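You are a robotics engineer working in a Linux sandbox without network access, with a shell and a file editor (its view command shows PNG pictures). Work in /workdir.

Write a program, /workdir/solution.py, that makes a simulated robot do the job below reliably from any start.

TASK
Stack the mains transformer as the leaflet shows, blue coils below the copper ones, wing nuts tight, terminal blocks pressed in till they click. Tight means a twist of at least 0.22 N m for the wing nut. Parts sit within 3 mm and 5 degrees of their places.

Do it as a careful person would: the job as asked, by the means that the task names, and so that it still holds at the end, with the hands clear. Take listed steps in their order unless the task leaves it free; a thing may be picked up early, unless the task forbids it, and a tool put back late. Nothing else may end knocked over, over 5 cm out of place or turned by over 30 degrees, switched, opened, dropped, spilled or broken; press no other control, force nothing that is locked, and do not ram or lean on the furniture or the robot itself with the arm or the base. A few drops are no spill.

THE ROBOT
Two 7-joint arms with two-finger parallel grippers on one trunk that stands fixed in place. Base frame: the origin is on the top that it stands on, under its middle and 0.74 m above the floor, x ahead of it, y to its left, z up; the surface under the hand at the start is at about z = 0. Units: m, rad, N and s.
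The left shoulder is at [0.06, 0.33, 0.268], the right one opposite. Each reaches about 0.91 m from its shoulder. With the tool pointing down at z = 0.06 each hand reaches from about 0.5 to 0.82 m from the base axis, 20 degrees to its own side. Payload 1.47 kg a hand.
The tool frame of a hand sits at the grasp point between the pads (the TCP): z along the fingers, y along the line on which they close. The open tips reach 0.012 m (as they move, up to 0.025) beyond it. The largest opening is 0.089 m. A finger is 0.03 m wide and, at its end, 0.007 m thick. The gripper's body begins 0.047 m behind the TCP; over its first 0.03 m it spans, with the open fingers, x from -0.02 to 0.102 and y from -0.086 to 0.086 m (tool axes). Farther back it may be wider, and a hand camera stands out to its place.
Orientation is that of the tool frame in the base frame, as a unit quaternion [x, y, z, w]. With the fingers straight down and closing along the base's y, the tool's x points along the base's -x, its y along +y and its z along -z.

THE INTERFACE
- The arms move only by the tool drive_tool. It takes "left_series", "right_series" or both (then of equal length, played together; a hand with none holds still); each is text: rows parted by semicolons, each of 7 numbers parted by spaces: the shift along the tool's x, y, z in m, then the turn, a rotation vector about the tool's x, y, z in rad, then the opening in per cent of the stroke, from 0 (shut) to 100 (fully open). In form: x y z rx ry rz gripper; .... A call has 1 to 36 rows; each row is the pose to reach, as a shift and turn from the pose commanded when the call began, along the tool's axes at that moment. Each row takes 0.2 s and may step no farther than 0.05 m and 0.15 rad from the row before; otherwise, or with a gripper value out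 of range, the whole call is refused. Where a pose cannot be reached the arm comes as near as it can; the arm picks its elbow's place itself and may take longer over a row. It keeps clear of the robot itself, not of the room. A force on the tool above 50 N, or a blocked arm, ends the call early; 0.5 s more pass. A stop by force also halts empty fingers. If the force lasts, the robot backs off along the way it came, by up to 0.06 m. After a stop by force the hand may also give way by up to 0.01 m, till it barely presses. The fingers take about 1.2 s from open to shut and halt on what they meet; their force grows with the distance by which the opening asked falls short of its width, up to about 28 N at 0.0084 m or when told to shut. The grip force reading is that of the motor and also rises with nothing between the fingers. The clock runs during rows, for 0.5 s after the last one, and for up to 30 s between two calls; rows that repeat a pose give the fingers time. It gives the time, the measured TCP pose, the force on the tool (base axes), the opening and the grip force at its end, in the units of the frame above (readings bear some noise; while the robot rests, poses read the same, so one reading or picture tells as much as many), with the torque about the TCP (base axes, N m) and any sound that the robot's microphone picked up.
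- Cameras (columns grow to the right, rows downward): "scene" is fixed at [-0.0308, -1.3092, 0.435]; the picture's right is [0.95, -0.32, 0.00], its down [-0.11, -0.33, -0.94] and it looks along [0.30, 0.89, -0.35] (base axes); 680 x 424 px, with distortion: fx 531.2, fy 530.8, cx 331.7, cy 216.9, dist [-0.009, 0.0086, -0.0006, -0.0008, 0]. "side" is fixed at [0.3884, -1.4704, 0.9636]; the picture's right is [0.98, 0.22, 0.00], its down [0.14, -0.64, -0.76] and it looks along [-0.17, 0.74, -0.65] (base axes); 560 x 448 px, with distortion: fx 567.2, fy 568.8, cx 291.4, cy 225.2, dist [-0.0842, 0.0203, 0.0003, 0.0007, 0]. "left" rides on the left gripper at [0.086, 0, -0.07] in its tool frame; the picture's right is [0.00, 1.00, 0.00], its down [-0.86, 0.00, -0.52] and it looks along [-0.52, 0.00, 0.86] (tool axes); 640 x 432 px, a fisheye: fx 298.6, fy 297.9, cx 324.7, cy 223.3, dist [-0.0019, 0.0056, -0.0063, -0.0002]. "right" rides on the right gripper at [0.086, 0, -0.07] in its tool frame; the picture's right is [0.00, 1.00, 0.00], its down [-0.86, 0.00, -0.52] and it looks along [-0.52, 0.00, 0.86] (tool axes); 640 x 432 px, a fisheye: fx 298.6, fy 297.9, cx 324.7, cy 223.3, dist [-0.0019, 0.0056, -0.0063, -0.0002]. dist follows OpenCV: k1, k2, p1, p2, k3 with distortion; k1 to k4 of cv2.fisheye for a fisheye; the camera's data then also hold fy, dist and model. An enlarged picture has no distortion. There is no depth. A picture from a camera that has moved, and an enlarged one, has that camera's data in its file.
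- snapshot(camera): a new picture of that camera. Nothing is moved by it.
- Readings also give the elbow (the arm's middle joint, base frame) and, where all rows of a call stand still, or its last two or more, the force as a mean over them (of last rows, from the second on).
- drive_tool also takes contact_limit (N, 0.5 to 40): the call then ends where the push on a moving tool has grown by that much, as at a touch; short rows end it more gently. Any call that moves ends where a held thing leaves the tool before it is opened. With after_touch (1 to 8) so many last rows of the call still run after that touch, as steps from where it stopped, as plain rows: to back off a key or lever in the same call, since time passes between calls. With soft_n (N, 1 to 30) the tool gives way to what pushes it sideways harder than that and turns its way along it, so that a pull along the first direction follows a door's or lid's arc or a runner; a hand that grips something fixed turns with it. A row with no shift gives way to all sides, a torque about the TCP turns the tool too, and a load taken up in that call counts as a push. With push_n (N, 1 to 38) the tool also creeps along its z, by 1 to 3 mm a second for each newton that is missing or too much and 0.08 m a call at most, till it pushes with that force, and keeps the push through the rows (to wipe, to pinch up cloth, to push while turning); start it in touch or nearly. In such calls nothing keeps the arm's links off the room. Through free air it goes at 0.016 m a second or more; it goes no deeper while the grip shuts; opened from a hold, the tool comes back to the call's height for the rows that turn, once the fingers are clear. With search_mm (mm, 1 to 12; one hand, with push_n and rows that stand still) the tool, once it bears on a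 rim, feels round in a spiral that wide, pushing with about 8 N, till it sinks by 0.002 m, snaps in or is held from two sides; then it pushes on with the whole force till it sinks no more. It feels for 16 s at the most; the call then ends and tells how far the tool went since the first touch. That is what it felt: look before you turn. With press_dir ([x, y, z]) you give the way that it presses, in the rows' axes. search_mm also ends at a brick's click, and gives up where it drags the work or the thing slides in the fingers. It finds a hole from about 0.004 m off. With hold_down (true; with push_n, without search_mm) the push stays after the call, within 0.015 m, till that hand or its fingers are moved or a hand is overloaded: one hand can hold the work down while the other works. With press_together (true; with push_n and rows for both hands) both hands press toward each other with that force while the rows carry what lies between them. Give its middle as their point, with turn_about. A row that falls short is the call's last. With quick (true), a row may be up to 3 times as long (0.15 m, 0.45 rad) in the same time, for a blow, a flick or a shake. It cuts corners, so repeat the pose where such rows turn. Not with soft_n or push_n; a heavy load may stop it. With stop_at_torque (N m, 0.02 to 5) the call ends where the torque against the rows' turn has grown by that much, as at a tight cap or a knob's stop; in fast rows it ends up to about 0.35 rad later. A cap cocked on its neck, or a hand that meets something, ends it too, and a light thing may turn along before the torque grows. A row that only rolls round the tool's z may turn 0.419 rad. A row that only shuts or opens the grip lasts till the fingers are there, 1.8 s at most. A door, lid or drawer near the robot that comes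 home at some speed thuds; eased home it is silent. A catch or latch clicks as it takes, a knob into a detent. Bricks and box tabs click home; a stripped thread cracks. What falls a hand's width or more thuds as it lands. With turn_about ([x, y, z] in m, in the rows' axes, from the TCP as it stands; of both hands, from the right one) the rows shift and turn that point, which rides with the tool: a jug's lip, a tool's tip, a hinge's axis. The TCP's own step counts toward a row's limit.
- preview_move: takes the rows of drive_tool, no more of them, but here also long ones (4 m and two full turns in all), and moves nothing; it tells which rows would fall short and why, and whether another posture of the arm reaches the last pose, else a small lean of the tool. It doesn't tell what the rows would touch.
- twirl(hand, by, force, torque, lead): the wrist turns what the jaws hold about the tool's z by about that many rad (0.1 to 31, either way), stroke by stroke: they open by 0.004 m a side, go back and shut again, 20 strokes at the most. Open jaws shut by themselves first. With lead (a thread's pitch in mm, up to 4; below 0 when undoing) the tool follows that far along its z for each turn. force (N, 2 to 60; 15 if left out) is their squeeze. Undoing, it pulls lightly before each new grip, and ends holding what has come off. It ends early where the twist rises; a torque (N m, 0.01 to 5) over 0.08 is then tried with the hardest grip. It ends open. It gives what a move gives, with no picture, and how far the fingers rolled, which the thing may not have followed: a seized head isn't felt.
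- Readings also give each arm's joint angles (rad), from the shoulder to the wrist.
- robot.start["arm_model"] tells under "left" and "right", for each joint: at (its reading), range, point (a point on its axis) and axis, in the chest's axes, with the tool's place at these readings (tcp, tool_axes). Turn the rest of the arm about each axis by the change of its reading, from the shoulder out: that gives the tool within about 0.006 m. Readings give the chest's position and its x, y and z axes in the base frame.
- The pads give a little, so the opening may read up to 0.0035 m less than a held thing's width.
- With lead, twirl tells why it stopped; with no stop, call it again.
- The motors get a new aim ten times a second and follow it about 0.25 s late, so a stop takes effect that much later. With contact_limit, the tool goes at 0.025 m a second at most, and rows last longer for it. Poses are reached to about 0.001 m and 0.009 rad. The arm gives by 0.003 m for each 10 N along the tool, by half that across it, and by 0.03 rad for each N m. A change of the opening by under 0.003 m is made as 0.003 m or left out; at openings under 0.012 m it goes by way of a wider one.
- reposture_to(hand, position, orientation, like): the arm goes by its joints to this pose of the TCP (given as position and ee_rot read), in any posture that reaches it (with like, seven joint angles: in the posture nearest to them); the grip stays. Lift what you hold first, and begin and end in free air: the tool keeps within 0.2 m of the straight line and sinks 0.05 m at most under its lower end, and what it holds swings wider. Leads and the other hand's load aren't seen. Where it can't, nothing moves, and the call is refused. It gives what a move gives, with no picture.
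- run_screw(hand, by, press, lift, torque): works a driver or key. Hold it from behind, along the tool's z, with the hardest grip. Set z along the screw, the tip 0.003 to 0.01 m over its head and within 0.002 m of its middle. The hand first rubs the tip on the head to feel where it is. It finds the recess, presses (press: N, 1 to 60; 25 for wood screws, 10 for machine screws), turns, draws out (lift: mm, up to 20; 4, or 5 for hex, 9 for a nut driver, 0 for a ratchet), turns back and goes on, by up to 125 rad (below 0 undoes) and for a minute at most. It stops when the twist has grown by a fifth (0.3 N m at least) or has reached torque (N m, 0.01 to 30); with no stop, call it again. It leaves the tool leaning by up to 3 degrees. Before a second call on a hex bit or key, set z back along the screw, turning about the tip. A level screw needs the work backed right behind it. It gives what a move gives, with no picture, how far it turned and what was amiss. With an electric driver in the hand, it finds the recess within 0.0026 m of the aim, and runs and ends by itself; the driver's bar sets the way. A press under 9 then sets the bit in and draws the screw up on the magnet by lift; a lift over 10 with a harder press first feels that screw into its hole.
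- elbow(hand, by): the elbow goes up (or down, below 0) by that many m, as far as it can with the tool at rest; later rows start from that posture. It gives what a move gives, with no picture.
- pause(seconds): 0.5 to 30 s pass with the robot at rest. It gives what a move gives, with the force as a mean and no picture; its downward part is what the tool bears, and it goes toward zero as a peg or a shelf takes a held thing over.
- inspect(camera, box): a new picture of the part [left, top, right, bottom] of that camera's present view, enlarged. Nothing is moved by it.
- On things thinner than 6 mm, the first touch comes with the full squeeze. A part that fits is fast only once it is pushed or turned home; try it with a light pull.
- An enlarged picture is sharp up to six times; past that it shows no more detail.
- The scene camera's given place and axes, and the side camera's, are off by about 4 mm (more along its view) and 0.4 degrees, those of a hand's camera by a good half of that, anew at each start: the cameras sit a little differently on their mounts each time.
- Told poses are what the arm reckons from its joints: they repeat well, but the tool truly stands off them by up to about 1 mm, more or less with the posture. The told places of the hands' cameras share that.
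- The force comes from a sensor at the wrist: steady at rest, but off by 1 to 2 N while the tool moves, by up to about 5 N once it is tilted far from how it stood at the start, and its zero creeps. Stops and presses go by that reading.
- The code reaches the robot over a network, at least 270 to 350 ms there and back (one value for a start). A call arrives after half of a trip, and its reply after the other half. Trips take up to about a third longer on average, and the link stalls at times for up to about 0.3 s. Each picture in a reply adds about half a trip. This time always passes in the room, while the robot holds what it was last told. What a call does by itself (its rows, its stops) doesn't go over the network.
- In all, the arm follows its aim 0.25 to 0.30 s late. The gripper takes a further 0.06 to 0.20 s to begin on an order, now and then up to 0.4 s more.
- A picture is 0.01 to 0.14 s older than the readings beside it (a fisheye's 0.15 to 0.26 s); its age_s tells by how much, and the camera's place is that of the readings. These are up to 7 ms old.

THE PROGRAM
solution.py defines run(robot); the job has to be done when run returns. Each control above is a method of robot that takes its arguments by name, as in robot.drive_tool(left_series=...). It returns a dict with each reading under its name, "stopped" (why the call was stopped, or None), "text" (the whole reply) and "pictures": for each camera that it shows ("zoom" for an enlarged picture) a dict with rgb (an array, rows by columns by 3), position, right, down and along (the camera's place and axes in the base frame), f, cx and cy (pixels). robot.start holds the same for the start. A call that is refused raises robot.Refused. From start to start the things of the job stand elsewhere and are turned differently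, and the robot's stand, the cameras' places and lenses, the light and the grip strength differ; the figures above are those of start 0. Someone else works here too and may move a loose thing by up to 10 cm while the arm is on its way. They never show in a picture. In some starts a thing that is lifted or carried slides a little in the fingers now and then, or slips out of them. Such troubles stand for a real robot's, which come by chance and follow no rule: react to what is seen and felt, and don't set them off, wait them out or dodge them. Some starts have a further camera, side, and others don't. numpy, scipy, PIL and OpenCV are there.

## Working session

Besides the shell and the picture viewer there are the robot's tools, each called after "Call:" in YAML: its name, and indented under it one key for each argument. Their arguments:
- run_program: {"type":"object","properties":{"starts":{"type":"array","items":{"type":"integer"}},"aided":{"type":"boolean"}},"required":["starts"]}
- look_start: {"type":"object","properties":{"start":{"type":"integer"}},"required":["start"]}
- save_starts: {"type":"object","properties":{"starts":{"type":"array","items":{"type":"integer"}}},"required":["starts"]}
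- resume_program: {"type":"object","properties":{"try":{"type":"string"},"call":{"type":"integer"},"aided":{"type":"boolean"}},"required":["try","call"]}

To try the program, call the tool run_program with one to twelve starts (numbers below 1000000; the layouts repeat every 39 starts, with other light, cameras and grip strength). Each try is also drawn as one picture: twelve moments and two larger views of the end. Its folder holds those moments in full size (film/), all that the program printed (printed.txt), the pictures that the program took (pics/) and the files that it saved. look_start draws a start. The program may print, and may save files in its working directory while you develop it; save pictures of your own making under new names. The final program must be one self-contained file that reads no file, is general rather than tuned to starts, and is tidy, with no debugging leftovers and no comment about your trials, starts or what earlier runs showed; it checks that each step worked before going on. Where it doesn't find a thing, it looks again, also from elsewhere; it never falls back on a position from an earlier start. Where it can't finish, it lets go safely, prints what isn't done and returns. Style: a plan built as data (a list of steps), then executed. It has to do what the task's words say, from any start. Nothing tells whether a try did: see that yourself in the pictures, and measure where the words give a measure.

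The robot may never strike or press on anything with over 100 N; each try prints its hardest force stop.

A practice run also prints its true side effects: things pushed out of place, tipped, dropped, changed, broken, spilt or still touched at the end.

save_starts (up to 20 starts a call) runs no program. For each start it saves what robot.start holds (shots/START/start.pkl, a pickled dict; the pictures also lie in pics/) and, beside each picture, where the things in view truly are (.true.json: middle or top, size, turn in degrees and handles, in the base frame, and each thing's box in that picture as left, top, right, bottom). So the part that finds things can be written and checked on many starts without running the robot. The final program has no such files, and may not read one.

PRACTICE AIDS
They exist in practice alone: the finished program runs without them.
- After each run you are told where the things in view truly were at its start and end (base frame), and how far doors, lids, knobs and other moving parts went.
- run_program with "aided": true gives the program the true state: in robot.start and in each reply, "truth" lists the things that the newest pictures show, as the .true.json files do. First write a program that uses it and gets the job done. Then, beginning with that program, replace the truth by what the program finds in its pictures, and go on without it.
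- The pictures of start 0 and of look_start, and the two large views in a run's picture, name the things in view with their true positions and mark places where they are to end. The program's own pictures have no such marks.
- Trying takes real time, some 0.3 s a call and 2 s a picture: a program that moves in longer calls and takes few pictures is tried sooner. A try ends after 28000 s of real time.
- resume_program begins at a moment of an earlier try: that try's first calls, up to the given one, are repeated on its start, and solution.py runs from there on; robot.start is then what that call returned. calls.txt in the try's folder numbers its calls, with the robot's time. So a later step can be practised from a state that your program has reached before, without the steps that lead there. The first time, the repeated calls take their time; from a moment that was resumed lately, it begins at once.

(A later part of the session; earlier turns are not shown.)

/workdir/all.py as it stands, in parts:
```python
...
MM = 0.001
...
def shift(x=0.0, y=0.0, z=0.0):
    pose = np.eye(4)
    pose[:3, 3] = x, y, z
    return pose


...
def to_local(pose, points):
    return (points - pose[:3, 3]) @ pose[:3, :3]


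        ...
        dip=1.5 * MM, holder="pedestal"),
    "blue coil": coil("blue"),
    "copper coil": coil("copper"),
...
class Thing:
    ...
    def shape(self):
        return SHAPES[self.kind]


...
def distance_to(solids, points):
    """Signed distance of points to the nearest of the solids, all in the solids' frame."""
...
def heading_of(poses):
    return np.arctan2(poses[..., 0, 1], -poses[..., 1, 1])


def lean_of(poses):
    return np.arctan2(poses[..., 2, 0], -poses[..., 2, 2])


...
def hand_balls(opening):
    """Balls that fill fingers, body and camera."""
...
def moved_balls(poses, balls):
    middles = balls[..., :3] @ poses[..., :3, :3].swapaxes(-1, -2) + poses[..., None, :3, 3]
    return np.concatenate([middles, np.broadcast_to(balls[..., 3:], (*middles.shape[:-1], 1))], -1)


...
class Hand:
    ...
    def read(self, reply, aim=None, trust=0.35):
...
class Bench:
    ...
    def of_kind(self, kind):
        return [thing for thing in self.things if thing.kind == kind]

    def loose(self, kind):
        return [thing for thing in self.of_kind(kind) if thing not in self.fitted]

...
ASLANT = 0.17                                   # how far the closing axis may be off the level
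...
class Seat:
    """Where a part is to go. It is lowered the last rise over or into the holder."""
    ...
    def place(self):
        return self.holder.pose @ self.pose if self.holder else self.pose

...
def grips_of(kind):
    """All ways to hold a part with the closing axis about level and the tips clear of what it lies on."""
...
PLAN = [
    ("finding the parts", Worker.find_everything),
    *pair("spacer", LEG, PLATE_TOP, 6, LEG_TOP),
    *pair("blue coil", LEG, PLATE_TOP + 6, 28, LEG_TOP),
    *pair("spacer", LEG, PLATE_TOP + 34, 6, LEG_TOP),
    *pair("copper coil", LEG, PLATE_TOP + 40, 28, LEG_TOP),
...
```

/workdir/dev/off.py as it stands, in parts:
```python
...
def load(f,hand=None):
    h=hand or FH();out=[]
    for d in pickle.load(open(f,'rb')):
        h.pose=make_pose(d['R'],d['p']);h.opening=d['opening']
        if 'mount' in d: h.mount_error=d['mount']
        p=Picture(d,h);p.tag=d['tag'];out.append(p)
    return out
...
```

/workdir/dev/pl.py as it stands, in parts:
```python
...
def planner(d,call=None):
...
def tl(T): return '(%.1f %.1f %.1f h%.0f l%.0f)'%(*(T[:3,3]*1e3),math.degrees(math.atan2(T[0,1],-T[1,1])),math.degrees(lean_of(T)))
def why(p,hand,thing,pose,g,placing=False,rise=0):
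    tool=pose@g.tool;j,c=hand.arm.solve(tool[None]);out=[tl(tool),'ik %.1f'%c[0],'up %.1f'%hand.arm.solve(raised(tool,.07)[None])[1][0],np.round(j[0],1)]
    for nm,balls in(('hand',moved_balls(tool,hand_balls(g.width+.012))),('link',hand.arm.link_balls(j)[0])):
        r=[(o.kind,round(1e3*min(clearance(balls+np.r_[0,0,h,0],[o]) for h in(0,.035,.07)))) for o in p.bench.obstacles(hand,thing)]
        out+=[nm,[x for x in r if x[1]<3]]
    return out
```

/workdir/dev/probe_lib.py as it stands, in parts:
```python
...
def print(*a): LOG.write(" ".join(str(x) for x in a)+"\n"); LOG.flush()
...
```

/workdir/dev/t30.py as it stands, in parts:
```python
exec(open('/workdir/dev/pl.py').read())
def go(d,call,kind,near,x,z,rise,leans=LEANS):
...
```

```bash
cd /workdir; cat > dev/t34.py <<'E'
exec(open('/workdir/dev/pl.py').read())
p,st=planner('048_start34',107)
for t in p.bench.things: print(t.kind,np.round(t.pose[:3,3]*1e3,1),round(math.degrees(math.atan2(t.pose[1,0],t.pose[0,0]))), t in p.bench.fitted)
kind='blue coil'
f=[s for name,s in PLAN if name==kind][0];print(f)
seat=Seat(shift(f.x*MM,0,f.z*MM),p.bench.of_kind(f.holder)[0],f.rise*MM,f.leans)
t=p.bench.loose(kind)[0]
seats=[replace(seat,pose=seat.pose@same) for same in t.shape.alike]
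gs=grips_of(kind)
for s in seats[:1]:
  for g in gs:
    tool=s.place@g.tool
    if abs(tool[2,1])<ASLANT and f.leans[0]-.03<lean_of(tool)<f.leans[1]+.03:
      for h in p.hands: print(h.name,'w%.0f'%(g.width*1e3),*why(p,h,t,s.place,g))
E
python3 dev/t34.py | cut -c1-260 | head -90
```

```text
robot [0. 0. 0.] 0 False
core [ 375.  -368.4   -0.2] 169 False
leaflet [ 530.6 -350.2    1. ] 1 False
board [ 309.7 -587.6    0. ] -85 False
bar [ 225.3 -350.1   16. ] 90 False
blocks [ 225.3 -350.1    0. ] 90 False
spacer [ 338.4 -361.9   36.8] -11 True
pedestal [ 214.1 -179.     0. ] 54 False
spacer [196.1 -61.6  20. ] 54 False
pedestal [196.1 -61.6   0. ] 54 False
spacer [ 412.5 -375.7   36.8] -11 True
pedestal [ 263.5 -111.3    0. ] 54 False
spacer [ 146.4 -129.4   20. ] 53 False
pedestal [ 146.4 -129.4    0. ] 53 False
blue coil [531.8  -1.7  14. ] 74 False
blue coil [160.8  41.   14. ] 60 False
copper coil [ 465.  -568.8   14. ] 66 False
copper coil [ 306. -738.   14.] 31 False
sleeve [ 369.8 -522.4   57. ] 0 False
sleeve [ 379.2 -640.4   57. ] 0 False
washer [ 249.4 -652.4   19.5] 0 False
washer [ 239.7 -533.2   19.5] 0 False
yoke [ 478.  -195.3   12. ] 69 False
terminal [ 175.4 -582.3    9. ] 175 False
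terminal [ 140.2 -411.6    9. ] -43 False
nut [ 203.1 -786.9    8. ] 167 False
nut [ 152.7 -487.2    8. ] -36 False
Fit(kind='blue coil', x=38.0, z=54.0, rise=63.0, finish=<function Worker.put at 0x7f075c7af6a0>, holder='core', leans=(-0.5585053606381855, 1.0821041362364843))
right w50 (336.9 -365.5 59.2 h-101 l-30) ik 0.2 up 0.1 [-0.4 -0.2  0.   2.8  0.8  0.8  0.7] hand [('core', -6)] link []
left w50 (336.9 -365.5 59.2 h-101 l-30) ik inf up inf [ 1.3  1.2 -0.   0.6 -0.2  1.7 -0.5] hand [('core', -6)] link []
right w50 (336.8 -366.1 68.2 h-101 l-30) ik 0.2 up 0.1 [-0.4 -0.2  0.   2.8  0.7  0.8  0.7] hand [('core', -6)] link []
left w50 (336.8 -366.1 68.2 h-101 l-30) ik inf up inf [ 1.3  1.2 -0.   0.6 -0.2  1.7 -0.5] hand [('core', -6)] link []
right w50 (337.0 -364.7 66.7 h-101 l-15) ik 0.3 up 0.1 [-0.3 -0.3  0.   2.9  0.5  0.6  1.1] hand [('core', -8)] link []
left w50 (337.0 -364.7 66.7 h-101 l-15) ik inf up inf [ 1.2  1.2 -0.   0.6 -0.1  1.5 -0.5] hand [('core', -8)] link []
right w50 (337.7 -361.3 63.4 h-101 l0) ik 0.3 up 0.2 [-0.1 -0.3 -0.   2.9 -0.   0.5  1.6] hand [('core', -14)] link []
left w50 (337.7 -361.3 63.4 h-101 l0) ik inf up inf [ 1.2  1.2  0.   0.6  0.   1.3 -0.6] hand [('core', -14)] link []
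right w50 (338.3 -357.9 66.7 h-101 l15) ik 0.3 up 0.1 [ 0.  -0.3 -0.   2.9 -0.4  0.7  2.1] hand [('core', -8)] link []
left w50 (338.3 -357.9 66.7 h-101 l15) ik 0.4 up 0.6 [ 1.1  1.   0.   1.   0.2  0.9 -0.7] hand [('core', -8)] link []
right w50 (338.6 -356.5 68.1 h-101 l30) ik 0.3 up 0.2 [ 0.2 -0.1 -0.   2.8 -0.6  0.9  2.5] hand [('core', -6)] link []
left w50 (338.6 -356.5 68.1 h-101 l30) ik 0.1 up 0.1 [ 1.1  0.9  0.   1.4  0.6  0.5 -1.1] hand [('core', -6)] link []
right w50 (338.7 -356.0 67.6 h-101 l45) ik 0.4 up 0.3 [ 0.4  0.  -0.   2.6 -0.7  1.1  2.7] hand [('core', -5)] link []
left w50 (338.7 -356.0 67.6 h-101 l45) ik 0.4 up 0.3 [ 1.1  0.8  0.1  1.5  1.2  0.4 -1.7] hand [('core', -5)] link []
right w50 (338.8 -355.4 57.2 h-101 l60) ik 0.7 up 0.4 [ 0.5  0.3 -0.   2.5 -0.8  1.3  2.8] hand [('core', -4)] link []
left w50 (338.8 -355.4 57.2 h-101 l60) ik 0.8 up 0.7 [ 1.   0.9  0.1  1.5  1.8  0.5 -2.3] hand [('core', -4)] link []
right w50 (338.8 -355.3 65.4 h-101 l60) ik 0.7 up 0.4 [ 0.5  0.3 -0.   2.5 -0.8  1.3  2.8] hand [('core', -4)] link []
left w50 (338.8 -355.3 65.4 h-101 l60) ik 0.8 up 0.7 [ 1.   0.9  0.1  1.5  1.8  0.5 -2.3] hand [('core', -4)] link []
right w50 (338.2 -358.8 60.2 h79 l-30) ik 0.1 up 0.1 [ 0.2 -0.1 -0.   2.8 -0.7  0.8 -0.6] hand [('core', -6)] link []
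left w50 (338.2 -358.8 60.2 h79 l-30) ik 0.2 up 0.2 [1.1 0.9 0.  1.4 0.6 0.5 2.1] hand [('core', -6)] link []
right w50 (338.6 -356.5 68.1 h79 l-30) ik 0.1 up 0.1 [ 0.2 -0.1 -0.   2.8 -0.6  0.9 -0.7] hand [('core', -6)] link []
left w50 (338.6 -356.5 68.1 h79 l-30) ik 0.2 up 0.2 [1.1 0.9 0.  1.4 0.6 0.5 2.1] hand [('core', -6)] link []
right w50 (338.3 -357.9 66.7 h79 l-15) ik 0.2 up 0.1 [ 0.  -0.3 -0.   2.9 -0.4  0.7 -1. ] hand [('core', -8)] link []
left w50 (338.3 -357.9 66.7 h79 l-15) ik 0.6 up 0.7 [1.1 1.  0.  1.  0.2 0.9 2.4] hand [('core', -8)] link []
right w50 (337.7 -361.3 63.4 h79 l-0) ik 0.3 up 0.2 [-0.1 -0.3 -0.   2.9 -0.   0.5 -1.5] hand [('core', -14)] link []
left w50 (337.7 -361.3 63.4 h79 l-0) ik inf up inf [1.2 1.2 0.  0.6 0.  1.3 2.6] hand [('core', -14)] link []
right w50 (337.0 -364.7 66.7 h79 l15) ik 0.4 up 0.2 [-0.3 -0.3  0.   2.9  0.5  0.6 -2. ] hand [('core', -8)] link []
left w50 (337.0 -364.7 66.7 h79 l15) ik inf up inf [ 1.2  1.2 -0.   0.6 -0.1  1.5  2.6] hand [('core', -8)] link []
right w50 (336.8 -366.1 68.2 h79 l30) ik 0.3 up 0.2 [-0.4 -0.2  0.   2.8  0.7  0.8 -2.4] hand [('core', -6)] link []
left w50 (336.8 -366.1 68.2 h79 l30) ik inf up inf [ 1.3  1.2 -0.   0.6 -0.2  1.7  2.7] hand [('core', -6)] link []
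right w50 (336.7 -366.6 67.6 h79 l45) ik 0.4 up 0.3 [-0.6 -0.   0.   2.7  0.8  1.  -2.7] hand [('core', -5)] link []
left w50 (336.7 -366.6 67.6 h79 l45) ik inf up inf [ 1.3  1.2 -0.   0.6 -0.3  1.9  2.7] hand [('core', -5)] link [('parked arm', -6)]
right w50 (336.6 -367.2 57.2 h79 l60) ik 0.7 up 0.4 [-0.8  0.2  0.   2.6  0.9  1.2 -2.8] hand [('core', -4)] link []
left w50 (336.6 -367.2 57.2 h79 l60) ik inf up inf [ 1.4  1.3 -0.   0.6 -0.3  2.   2.7] hand [('core', -4)] link [('robot', 0), ('parked arm', -25)]
right w50 (336.5 -367.4 65.4 h79 l60) ik 0.7 up 0.3 [-0.8  0.2  0.   2.6  0.9  1.3 -2.8] hand [('core', -4)] link []
left w50 (336.5 -367.4 65.4 h79 l60) ik inf up inf [ 1.4  1.3 -0.   0.6 -0.3  2.   2.7] hand [('core', -4)] link [('robot', 0), ('parked arm', -25)]
right w50 (340.2 -361.8 60.2 h-11 l-30) ik 0.0 up 0.0 [-0.1  0.1  0.   2.4  0.   1.1  0. ] hand [('core', -23)] link []
left w50 (340.2 -361.8 60.2 h-11 l-30) ik inf up inf [1.  1.2 0.  0.6 0.3 1.6 0.8] hand [('core', -23)] link []
right w50 (342.4 -362.2 68.1 h-11 l-30) ik 0.0 up 0.0 [-0.1  0.1  0.   2.4  0.   1.1  0. ] hand [('core', -21)] link []
left w50 (342.4 -362.2 68.1 h-11 l-30) ik inf up inf [1.  1.2 0.  0.6 0.3 1.6 0.8] hand [('core', -21)] link []
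right w50 (341.1 -362.0 66.7 h-11 l-15) ik 0.0 up 0.0 [-0.1 -0.1  0.   2.7  0.   0.9  0. ] hand [('core', -25)] link []
left w50 (341.1 -362.0 66.7 h-11 l-15) ik inf up inf [1.1 1.2 0.  0.6 0.2 1.4 0.9] hand [('core', -25)] link []
right w50 (337.7 -361.3 63.4 h-11 l-0) ik 0.3 up 0.1 [-0.1 -0.3 -0.   2.9 -0.   0.5  0.1] hand [('core', -3)] link []
left w50 (337.7 -361.3 63.4 h-11 l-0) ik inf up inf [1.2 1.2 0.  0.6 0.  1.3 1. ] hand [('core', -3)] link []
right w50 (334.3 -360.7 66.7 h-11 l15) ik inf up 0.6 [-0.1 -0.5  0.   3.1 -0.1  0.2  0.1] hand [('core', -1)] link [('robot', -1)]
left w50 (334.3 -360.7 66.7 h-11 l15) ik 1.0 up inf [ 1.3  1.1 -0.   0.8 -0.2  1.1  1.2] hand [('core', -1)] link []
right w50 (332.9 -360.4 68.1 h-11 l30) ik inf up inf [-0.1 -1.9 -0.1  3.1 -0.1  1.2  0.1] hand [('core', -12)] link []
left w50 (332.9 -360.4 68.1 h-11 l30) ik 0.5 up 0.5 [ 1.3  1.  -0.   1.1 -0.6  0.9  1.5] hand [('core', -12), ('parked arm', -20)] link [('parked arm', -3)]
right w50 (332.4 -360.3 67.6 h-11 l45) ik inf up inf [ 0.6 -1.9  0.2  3.1 -0.2  1.4  0.4] hand [('robot', -48), ('core', -9)] link [('robot', 2)]
left w50 (332.4 -360.3 67.6 h-11 l45) ik 0.3 up 0.3 [ 1.4  1.  -0.   1.2 -0.9  0.9  1.8] hand [('robot', -48), ('core', -9), ('parked arm', -73)] link [('robot', -5), ('parked arm', -30)]
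right w50 (331.8 -360.2 57.2 h-11 l60) ik inf up inf [-0.7  1.4  0.5  3.1 -0.1 -1.6 -0.6] hand [('robot', -87), ('core', -6)] link [('robot', -77)]
left w50 (331.8 -360.2 57.2 h-11 l60) ik 0.5 up 0.4 [ 1.4  1.1 -0.1  1.2 -1.3  1.   2.1] hand [('robot', -87), ('core', -6), ('parked arm', -112)] link [('robot', -33), ('parked arm', -58)]
right w50 (331.6 -360.2 65.4 h-11 l60) ik inf up inf [-0.6  1.4  0.5  3.1 -0.  -1.6 -0.6] hand [('robot', -87), ('core', -6)] link [('robot', -77)]
left w50 (331.6 -360.2 65.4 h-11 l60) ik 0.5 up 0.4 [ 1.5  1.  -0.1  1.2 -1.3  1.   2.1] hand [('robot', -87), ('core', -6), ('parked arm', -112)] link [('robot', -33), ('parked arm', -58)]
right w50 (333.4 -360.5 59.2 h169 l-30) ik inf up inf [-0.1 -1.9 -0.1  3.1 -0.1  1.2 -3. ] hand [('core', -12)] link []
left w50 (333.4 -360.5 59.2 h169 l-30) ik 0.5 up 0.5 [ 1.3  1.  -0.   1.1 -0.6  0.9 -1.7] hand [('core', -12), ('parked arm', -20)] link [('parked arm', -2)]
right w50 (332.9 -360.4 68.1 h169 l-30) ik inf up inf [-0.1 -1.9 -0.1  3.1 -0.1  1.2 -3. ] hand [('core', -12)] link []
left w50 (332.9 -360.4 68.1 h169 l-30) ik 0.5 up 0.6 [ 1.3  1.  -0.   1.1 -0.6  0.9 -1.7] hand [('core', -12), ('parked arm', -20)] link [('parked arm', -3)]
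right w50 (334.3 -360.7 66.7 h169 l-15) ik inf up inf [-0.1 -0.5 -0.   3.1 -0.1  0.2 -3. ] hand [('core', -5)] link [('robot', -1)]
left w50 (334.3 -360.7 66.7 h169 l-15) ik 1.0 up inf [ 1.3  1.1 -0.   0.8 -0.2  1.1 -2. ] hand [('core', -5)] link []
right w50 (337.7 -361.3 63.4 h169 l0) ik inf up inf [-0.1 -0.3 -0.   2.9 -0.   0.5 -3. ] hand [] link []
left w50 (337.7 -361.3 63.4 h169 l0) ik inf up inf [ 1.2  1.2  0.   0.6  0.   1.3 -2.1] hand [] link []
```

```bash
cd /workdir; sed -n 1,260p src/b_shapes.py
```

```text
# ---------------------------------------------------------------- drawings of the things

def line(start, end, pitch):
    """Edge samples (point, direction) that keep off the corners."""
    start, end = np.array(start, float), np.array(end, float)
    length = np.linalg.norm(end - start)
    inset = min(0.2, 3.5 / length)
    steps = np.linspace(inset, 1 - inset, max(2, round(length / pitch)))[:, None]
    return np.hstack([(start + steps * (end - start)) * MM, 0 * steps + (end - start) / length])


def chain(corners, pitch):
    return np.vstack([line(a, b, pitch) for a, b in zip(corners, corners[1:])])


def oblong(x, y, z, length, width, pitch):
    signs = ((1, 1), (-1, 1), (-1, -1), (1, -1), (1, 1))
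    return chain([(x + i * length / 2, y + j * width / 2, z) for i, j in signs], pitch)


def uprights(x, low, high, length, width, pitch):
    corners = [(x + i * length / 2, j * width / 2) for i in (1, -1) for j in (1, -1)]
    return np.vstack([line((*corner, low), (*corner, high), pitch) for corner in corners])


def cuboid(length, width, height, pitch):
    return np.vstack([oblong(0, 0, height / 2, length, width, pitch),
                      oblong(0, 0, -height / 2, length, width, pitch),
                      uprights(0, -height / 2, height / 2, length, width, pitch)])


def circle(x, y, z, radius, count, axis=Z):
    angles = np.linspace(0, 2 * math.pi, count, endpoint=False)
    spokes = np.roll(np.stack([0 * angles, np.cos(angles), np.sin(angles)], 1), axis, 1)
    return np.hstack([((x, y, z) + radius * spokes) * MM, np.cross(np.eye(3)[axis], spokes)])


def box(x, y, z, length, width, height):
    """A solid: middle, half sizes, and whether it is a cylinder about z."""
    return (*(MM * np.array([x, y, z, length / 2, width / 2, height / 2])), 0)


def drum(x, y, z, diameter, height):
    return (*box(x, y, z, diameter, diameter, height)[:6], 1)


def square_ring(height):
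    return ([box(s * 18.82, 0, 0, 12.35, 50, height) for s in (1, -1)]
            + [box(0, s * 18.82, 0, 50, 12.35, height) for s in (1, -1)])


def symmetries(count, flips=False, axis=Z):
    turns = [turn(axis, 2 * math.pi * k / count) for k in range(count)]
    return turns + ([t @ turn((axis + 1) % 3, math.pi) for t in turns] if flips else [])


@dataclass
class Rest:
    """A way in which a thing lies on a level top; it stands if it is also put down that way."""
    pose: np.ndarray
    stands: bool


def rest(height, tip=np.eye(4), stands=True):
    return Rest(raised(tip, height * MM), stands)


@dataclass
class Face:
    """What a thing shows from above in its first rest: a level, and points of its colour there."""
    level: float
    period: float
    points: np.ndarray


def face(level, period, *pairs):
    """The points are given without their mirror images."""
    points = [(i * x, j * y) for x, y in pairs for i in (1, -1) for j in (1, -1)]
    return Face(level * MM, period, np.array(points, float) * MM)


@dataclass
class Shape:
    solids: list
    edges: list = field(default_factory=list)
    colour: str = "grey"
    face: Face = None
    rests: list = field(default_factory=list)
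    rods: list = field(default_factory=list)        # cylinders about z: x, y, low, high, radius
    alike: list = field(default_factory=list)       # turns after which it is the same
    similar: list = field(default_factory=list)     # turns after which it is easily taken for the same
    marks: list = field(default_factory=list)       # points that tell its sides apart, and whether they are plain
    spins: bool = False                             # whether it fits its seat at any heading
    pinches: list = field(default_factory=list)
    tilts: list = field(default_factory=list)       # poses in which it can be let go, to settle into a rest
    dip: float = 0.0                                # how far the tips may reach below its underside
    bite: float = 0.0                               # how much deeper than needed they go where there is room
    least_cover: float = 0.12                       # the least share of those points that holds it
    holder: str = ""                                # what it lies on when it is laid out
    crisp: float = 0.85                             # how much of its outline shows in a good picture

    def __post_init__(self):
        self.solids = np.array(self.solids)
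        self.edges = np.vstack([np.zeros((0, 6)), *self.edges])
        corners = abs(self.solids[:, :3]) + self.solids[:, 3:6]
        self.half_sizes, self.radius = corners.max(0), float(np.linalg.norm(corners, axis=1).max())
        shares = np.array(list(itertools.product((-0.6, 0.6), repeat=3)))
        self.inner = (self.solids[:, None, :3] + shares * self.solids[:, None, 3:6]).reshape(-1, 3)
        self.bulk = np.repeat(self.solids[:, 3:6].prod(1), len(shares))     # what each inner point stands for

    def outline(self, eye):
        """The edge samples, with the sides of the cylinders as seen from eye."""
        samples = [self.edges]
        for x, y, low, high, radius in self.rods:
            away = np.array([x, y]) - eye[:2] / MM
            sine = min(radius / max(np.linalg.norm(away), 1e-6), 0.9)
            ahead = unit(away)
            across = np.array([-ahead[1], ahead[0]]) * math.sqrt(1 - sine * sine)
            for side in (across, -across):
                foot = (x, y) + radius * (side - sine * ahead)
                samples.append(line((*foot, low), (*foot, high), max(1.2, (high - low) / 14)))
        return np.vstack(samples)


@dataclass
class Pinch:
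    """A pair of faces to hold a part by, and the points on them that the pads should cover."""
    axis: np.ndarray
    width: float
    patch: np.ndarray
    cost: float = 0.0
    angles: tuple = tuple(np.arange(24) * math.pi / 12)     # round the axis, from which the hand may come


def pinch(axis, width, spread, height=0.0):
    """The pads should cover the box of half sizes spread at that height."""
    patch = np.array(list(itertools.product(np.linspace(-1, 1, 5), repeat=3))) * spread + (0, 0, height)
    return Pinch(np.array(axis, float), width * MM, np.unique(patch, axis=0) * MM)


def round_pinches(width, length, height):
    one = pinch((1, 0, 0), width, (0, width / 8, length / 2), height)
    return [Pinch(to_world(same, one.axis), one.width, to_world(same, one.patch)) for same in symmetries(24)[:12]]


def square_pinches(height):
    return [pinch((1, 0, 0), 50, (0, 12, height / 2)), pinch((0, 1, 0), 50, (12, 0, height / 2))]


def wing_pinches():
    """Pinches on a nut's wing tips. Those at an angle to the wings hold less well, but get at a rolled nut."""
    def tips(*across):
        return np.array([(s * 19.4, s * y, z) for s in (1, -1) for y in across for z in (3.5, 5, 6.5)]) * MM

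    askew = [Pinch(turn(Z, side * 0.7 * WING_DOWN)[:3, X], 38.8 * MM, tips(side * 1.3), 1.5, (QUARTER, -QUARTER))
             for side in (1, -1)]
    return [Pinch(np.eye(3)[X], 38.8 * MM, tips(-1.5, 0, 1.5)), *askew]


PLATE_TOP, LEG_TOP, COLLAR_TOP, STUD_TOP, BAR_TOP = 34.0, 103.0, 33.0, 150.0, 135.0
LEG, STUD, SOCKET = 38.0, 81.0, 21.0
BOARD_TOP = 10 * MM
ON_SIDE, ON_END, UPSIDE_DOWN = turn(X, QUARTER), turn(Y, QUARTER), turn(X, math.pi)
RING_FACE = ((19, 19), (19, 6), (6, 19))
WING = [(8.0, -7.65), (16.9, -2.85), (18.95, 5.0), (16.0, 10.3), (11.2, 8.55), (7.7, 2.2)]
WING_DOWN = math.radians(18.3)      # a nut on its side rolls this far, onto a wing
LEAFLET_SLOPE = turn(Y, -math.radians(62))


def coil(colour):
    edges = [oblong(0, 0, z, side, side, 3) for z in (14, -14) for side in (50, 25.3)]
    edges += [oblong(0, 0, z, 50, 50, 6) for z in (12, -12)]
    return Shape(square_ring(28), edges, colour, face(28, QUARTER, *RING_FACE), [rest(14), rest(25, ON_SIDE, False)],
                 alike=symmetries(4, True), pinches=square_pinches(20))


SHAPES = {
    "core": Shape(
        [box(0, 0, 3.5, 194, 84, 7), box(0, 0, 20, 124, 30, 26), box(0, 0, 33, 132, 54, 2)]
        + [solid for s in (1, -1) for solid in (box(s * LEG, 0, 68.5, 24, 24, 69), drum(s * STUD, 0, 20, 18, 26),
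                                               drum(s * STUD, 0, 91.5, 8, 117))],
        [oblong(0, 0, 6.7, 194, 84, 7), oblong(0, 0, PLATE_TOP, 131.6, 53.6, 4)]
        + [edge for s in (1, -1) for edge in (oblong(s * LEG, 0, LEG_TOP, 23.4, 23.4, 2.5),
                                              uprights(s * LEG, 36, 101, 23.7, 23.7, 8),
                                              oblong(s * LEG, 0, PLATE_TOP, 24, 24, 5),
                                              circle(s * STUD, 0, 32.6, 8.7, 14),
                                              circle(s * STUD, 0, STUD_TOP, 3, 16))],
        "brown", face(PLATE_TOP, math.pi, (5, 5), (5, 20), (16, 12), (30, 21), (58, 21)), [rest(0)],
        rods=[(s * STUD, 0, low, high, 3.9) for s in (1, -1) for low, high in ((40, 128), (130, 149))],
        alike=symmetries(2)),
    "leaflet": Shape([box(152, 0, -50, 304, 420, 100), box(76, 0, -90, 152, 420, 180)],
                     [oblong(152, 0, 0, 304, 420, 8)], rests=[rest(1, LEAFLET_SLOPE)]),
    "board": Shape(
        [box(0, 0, 5, 180, 190, 10)]
        + [solid for s in (1, -1) for solid in (box(s * 60, -65, 14, 17, 41, 8), drum(s * 60, 65, 20, 8, 20))],
        [oblong(0, 0, 10, 180, 190, 7)] + [oblong(0, s * 35, 10, 20, 6, 2) for s in (1, -1)],
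        "wood", face(10, math.pi, (20, 10), (70, 10), (20, 80), (80, 85)), [rest(0)], alike=symmetries(1)),
    "pedestal": Shape([box(0, 0, 4, 70, 70, 8), box(0, 0, 8.5, 38, 38, 17)]),
    "blocks": Shape([box(s * 55, 0, 6, 12, 48, 12) for s in (1, -1)] + [box(0, 0, 2, 98, 12, 4)]),
    "robot": Shape([solid for s in (1, -1) for solid in (
        drum(60, s * 330, 12, 128, 24), drum(60, s * 330, 40, 118, 80), drum(60, s * 330, 100, 108, 200),
        drum(60, s * 330, 250, 130, 100), box(0, s * 330, 25, 96, 60, 50))]
        + [drum(0, 0, 30, 92, 60), box(-12, 0, 88, 186, 58, 56)]
        + [drum(30 - z / 4, 0, z, 52, 60) for z in range(140, 700, 60)]),
    "parked arm": Shape([drum(0, 0, 200, 150, 60), drum(0, 0, 440, 180, 440)]),
    "room": Shape([box(300, 0, -50, 3000, 3000, 100), box(1200, 0, 500, 1000, 3000, 1000)]
                  + [box(x, s * 1080, z / 2, length, 1000, z) for s in (1, -1)
                     for x, length, z in ((300, 1000, 70), (720, 400, 280))]),
    "spacer": Shape(
        square_ring(6), [oblong(0, 0, z, side, side, 3) for z in (3, -3) for side in (50, 25.3)],
        "red", face(6, QUARTER, *RING_FACE), [rest(3)], alike=symmetries(4, True), pinches=square_pinches(6),
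        dip=1.5 * MM, holder="pedestal"),
    "blue coil": coil("blue"),
    "copper coil": coil("copper"),
    "yoke": Shape(
        [box(0, 0, 0, 100, 24, 24)], [cuboid(99.7, 23.7, 23.7, 3)],
        "grey", face(24, math.pi, (10, 6), (25, 6), (42, 6)), [rest(12), rest(50, ON_END, False)],
        alike=symmetries(4, True, X), crisp=0.75,
        pinches=[pinch((0, 1, 0), 24, (12, 0, 7)), pinch((0, 0, 1), 24, (12, 7, 0))]),
    "bar": Shape(
        [box(0, 0, 0, 194, 30, 8)],
        [oblong(0, 0, z, 194, 30, 4) for z in (4, -4)]
        + [circle(s * x, 0, z, radius, count) for s in (1, -1) for z in (4, -4)
           for x, radius, count in ((STUD, 4.5, 20), (SOCKET - 7, 2.05, 10), (SOCKET + 7, 2.05, 10))],
        "grey", face(8, math.pi, (5, 8), (45, 8), (70, 8)), [rest(4)], alike=symmetries(2, True),
        pinches=[pinch((0, 1, 0), 30, (12, 0, 4))], dip=2 * MM, holder="blocks"),
    "sleeve": Shape(
        [drum(0, 0, 0, 15, 93)],
        [circle(0, 0, s * z, radius, 20) for s in (1, -1) for radius, z in ((7, 47), (4.65, 46.3))],
        "grey", face(94, 0, (4.3, 4.3)), [rest(47), rest(7.5, ON_SIDE, False)],
        rods=[(0, 0, -46.5, 46.5, 7.4)], alike=symmetries(24, True), crisp=0.75,
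        pinches=round_pinches(15, 14, 39) + round_pinches(15, 14, -39)),
    "washer": Shape(
        [drum(0, 0, 0, 24, 3)], [circle(0, 0, z, radius, count) for z in (1.5, -1.5)
                                 for radius, count in ((11.6, 32), (4.6, 20))],
        "grey", face(3, 0, (6, 6)), [rest(1.5)], alike=symmetries(24, True),
        pinches=round_pinches(24, 3, 0), dip=3 * MM),
    "nut": Shape(
        [drum(0, 0, -4.85, 16, 11.3)] + [solid for s in (1, -1) for solid in (
            box(s * 12.3, 0, -0.3, 8.6, 3.2, 5), box(s * 14.3, 0, 4.5, 7.6, 3.2, 8))],
        [chain([(s * x, y, z) for x, z in WING], 1.4) for s in (1, -1) for y in (1.5, -1.5)]
        + [circle(0, 0, z, radius, round(2.8 * radius))
           for z, radius in ((-10.5, 7.7), (-10.5, 5.3), (-9.85, 8.05), (0.8, 7.4), (0.8, 4.3))],
        "grey", Face(9.6 * MM, 2 * math.pi, MM * np.array([(s * 14, -y) for s in (1, -1) for y in (0, 5)])),
        [rest(8, ON_SIDE @ turn(Z, roll)) for roll in (0, WING_DOWN, -WING_DOWN)]
        + [rest(10.5), rest(10.3, UPSIDE_DOWN, False), rest(7, turn(X, math.radians(122)), False)],
        rods=[(0, 0, -9.85, 0.3, 8.05)], alike=symmetries(2), spins=True, dip=1.5 * MM, bite=6 * MM, least_cover=0.2,
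        crisp=0.7, similar=[turn(Z, count * WING_DOWN) for count in (1, -1, 2, -2)],
        tilts=[raised(turn(X, s * angle), (10.5 * math.cos(angle) + 7.7 * math.sin(angle)) * MM)
               for s in (1, -1) for angle in np.radians([14, 29])],
        pinches=wing_pinches()),
    "terminal": Shape(
        [box(0, 0, 0, 28, 18, 16)] + [drum(s * 7, 0, -11.5, 3.8, 7) for s in (1, -1)],
        [cuboid(27.7, 17.8, 16.1, 1.8)] + [circle(s * 7, 0, 9.2, 3.05, 12) for s in (1, -1)]
        + [circle(s * 7, 9.15, -0.5, 2.15, 12, Y) for s in (1, -1)],
        "green", face(18, 2 * math.pi, (2, 5), (11, 5)),
        [rest(9, ON_SIDE), rest(9, inverse(ON_SIDE)), rest(8, stands=False), rest(9, UPSIDE_DOWN, False),
         rest(14, ON_END, False), rest(14, inverse(ON_END), False)],
        rods=[(s * 7, 0, -14, -8, 1.9) for s in (1, -1)], alike=symmetries(1), similar=symmetries(4, True, X)[1:],
        marks=[(s * x, y, z, plain) for s in (1, -1) for x, y, z, plain in (
```

View /workdir/pics/ends.png

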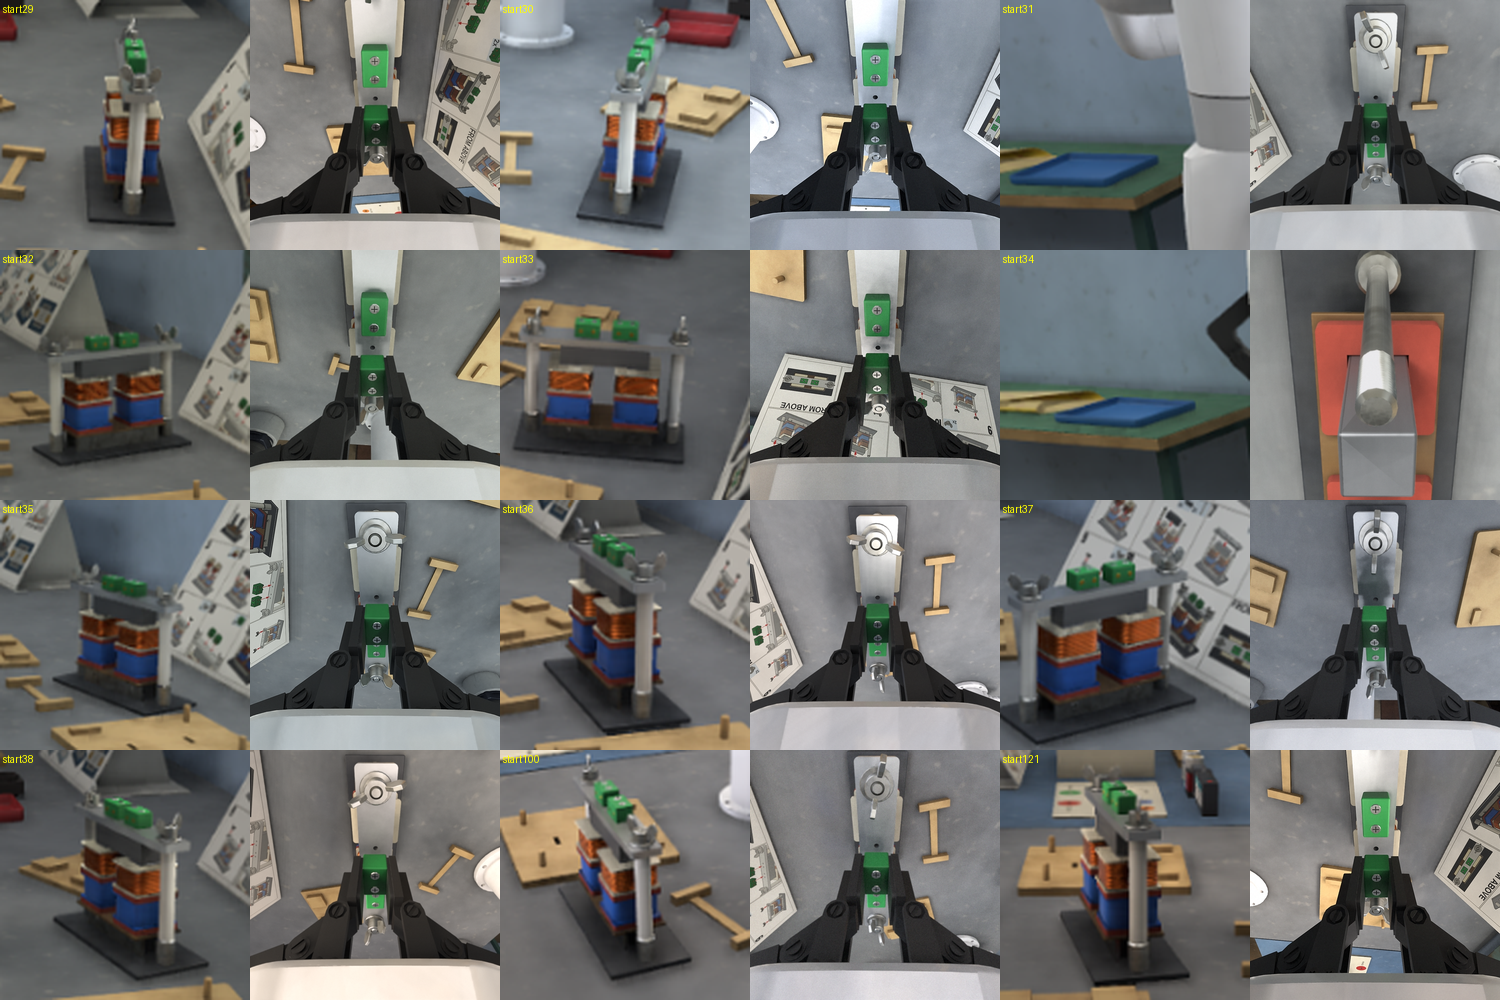

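```bash
cd /workdir; cat > dev/t34b.py <<'E'
exec(open('/workdir/dev/pl.py').read())
p,st=planner('048_start34',107)
print(p.hands[0].arm.low,p.hands[0].arm.high)
kind='blue coil'
f=[s for name,s in PLAN if name==kind][0]
core=p.bench.of_kind('core')[0]
seat=Seat(shift(f.x*MM,0,f.z*MM),core,f.rise*MM,f.leans)
gs=grips_of(kind)
for g in gs:
    tool=seat.place@g.tool
    if abs(tool[2,1])<ASLANT and abs(lean_of(tool))<.3 and abs(math.sin(heading_of(tool)))<.3:
        hb=hand_balls(g.width+.006);b=moved_balls(tool,hb)
        d=distance_to(core.shape.solids,to_local(core.pose,b[:,:3]))-b[:,3]
        print(tl(tool),'%.2f'%g.cost,[(np.round(hb[i]*1e3).tolist(),round(d[i]*1e3,1)) for i in np.argsort(d)[:6:2]])
E
python3 dev/t34b.py | cut -c1-260; python3 - <<'E'
import glob,pickle,math,numpy as np,json
seen={}
for f in sorted(glob.glob('/workdir/runs/04[1-8]_start*/v')):
    s=int(f.split('start')[1].split('/')[0])%39
    if s in seen: continue
    fs=sorted(glob.glob(f+'/state*.pkl'))
    if not fs: continue
    st=pickle.load(open(fs[0],'rb'))
    for k,p,_,_ in st['things']:
        if k=='core': seen[s]=(round(p[0,3]*1e3),round(p[1,3]*1e3),round((math.degrees(math.atan2(p[1,0],p[0,0]))+90)%180-90))
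print(sorted(seen.items()))
E
```

```text
[-2.97 -1.94 -2.97  0.03 -2.97 -1.58 -2.97] [2.97 1.98 2.97 3.08 2.97 3.03 2.97]
(341.1 -362.0 66.7 h-11 l-15) 0.60 [([93.0, 0.0, -83.0, 25.0], np.float64(-24.8)), ([14.0, -29.0, 21.0, 1.0], np.float64(8.3)), ([7.0, -29.0, 21.0, 1.0], np.float64(10.2))]
(337.7 -361.3 63.4 h-11 l-0) 0.04 [([93.0, 0.0, -83.0, 25.0], np.float64(-3.0)), ([-42.0, -10.0, -105.0, 16.0], np.float64(3.6)), ([5.0, 12.0, -53.0, 6.0], np.float64(7.6))]
(334.3 -360.7 66.7 h-11 l15) 0.60 [([0.0, -26.0, -95.0, 28.0], np.float64(-0.6)), ([0.0, -11.0, -68.0, 20.0], np.float64(0.5)), ([-16.0, -4.0, -53.0, 6.0], np.float64(1.6))]
(334.3 -360.7 66.7 h169 l-15) 0.60 [([24.0, 4.0, -53.0, 6.0], np.float64(-5.2)), ([0.0, 26.0, -95.0, 28.0], np.float64(-0.6)), ([0.0, 11.0, -68.0, 20.0], np.float64(0.5))]
(337.7 -361.3 63.4 h169 l0) 0.04 [([-5.0, 4.0, -53.0, 6.0], np.float64(7.6)), ([5.0, 4.0, -53.0, 6.0], np.float64(7.6)), ([-5.0, -4.0, -53.0, 6.0], np.float64(7.6))]
(341.1 -362.0 66.7 h169 l15) 0.60 [([93.0, 0.0, -83.0, 25.0], np.float64(2.7)), ([-14.0, -29.0, 21.0, 1.0], np.float64(8.3)), ([-7.0, -29.0, 21.0, 1.0], np.float64(10.2))]
[(0, (422, -392, -86)), (1, (383, -173, 20)), (2, (336, -24, 89)), (3, (334, -433, -82)), (4, (329, -74, -80)), (5, (330, -191, 89)), (6, (371, -292, 10)), (7, (389, -74, 11)), (8, (406, 98, 66)), (9, (374, -288, 46)), (10, (361, -134, 80)), (11, (319, -38, -83)), (12, (377, -283, -13)), (13, (370, -82, 7)), (14, (331, -186, -88)), (15, (336, -75, 81)), (16, (318, 47, 89)), (17, (313, -22, 89)), (18, (324, -127, 86)), (19, (369, -141, -1)), (20, (323, -59, 81)), (21, (319, 46, -89)), (22, (332, -96, -88)), (23, (273, 13, -85)), (24, (405, 13, 88)), (25, (340, -58, 82)), (26, (344, -337, 87)), (27, (326, -245, 87)), (28, (420, 20, 65)), (29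, (400, -190, 81)), (30, (318, -156, -85)), (31, (316, 25, 88)), (32, (381, -244, 7)), (33, (331, -123, 10)), (34, (376, -368, -11)), (35, (378, -283, -77)), (36, (335, -92, -90)), (37, (364, -384, 0)), (38, (355, -378, -77))]
```

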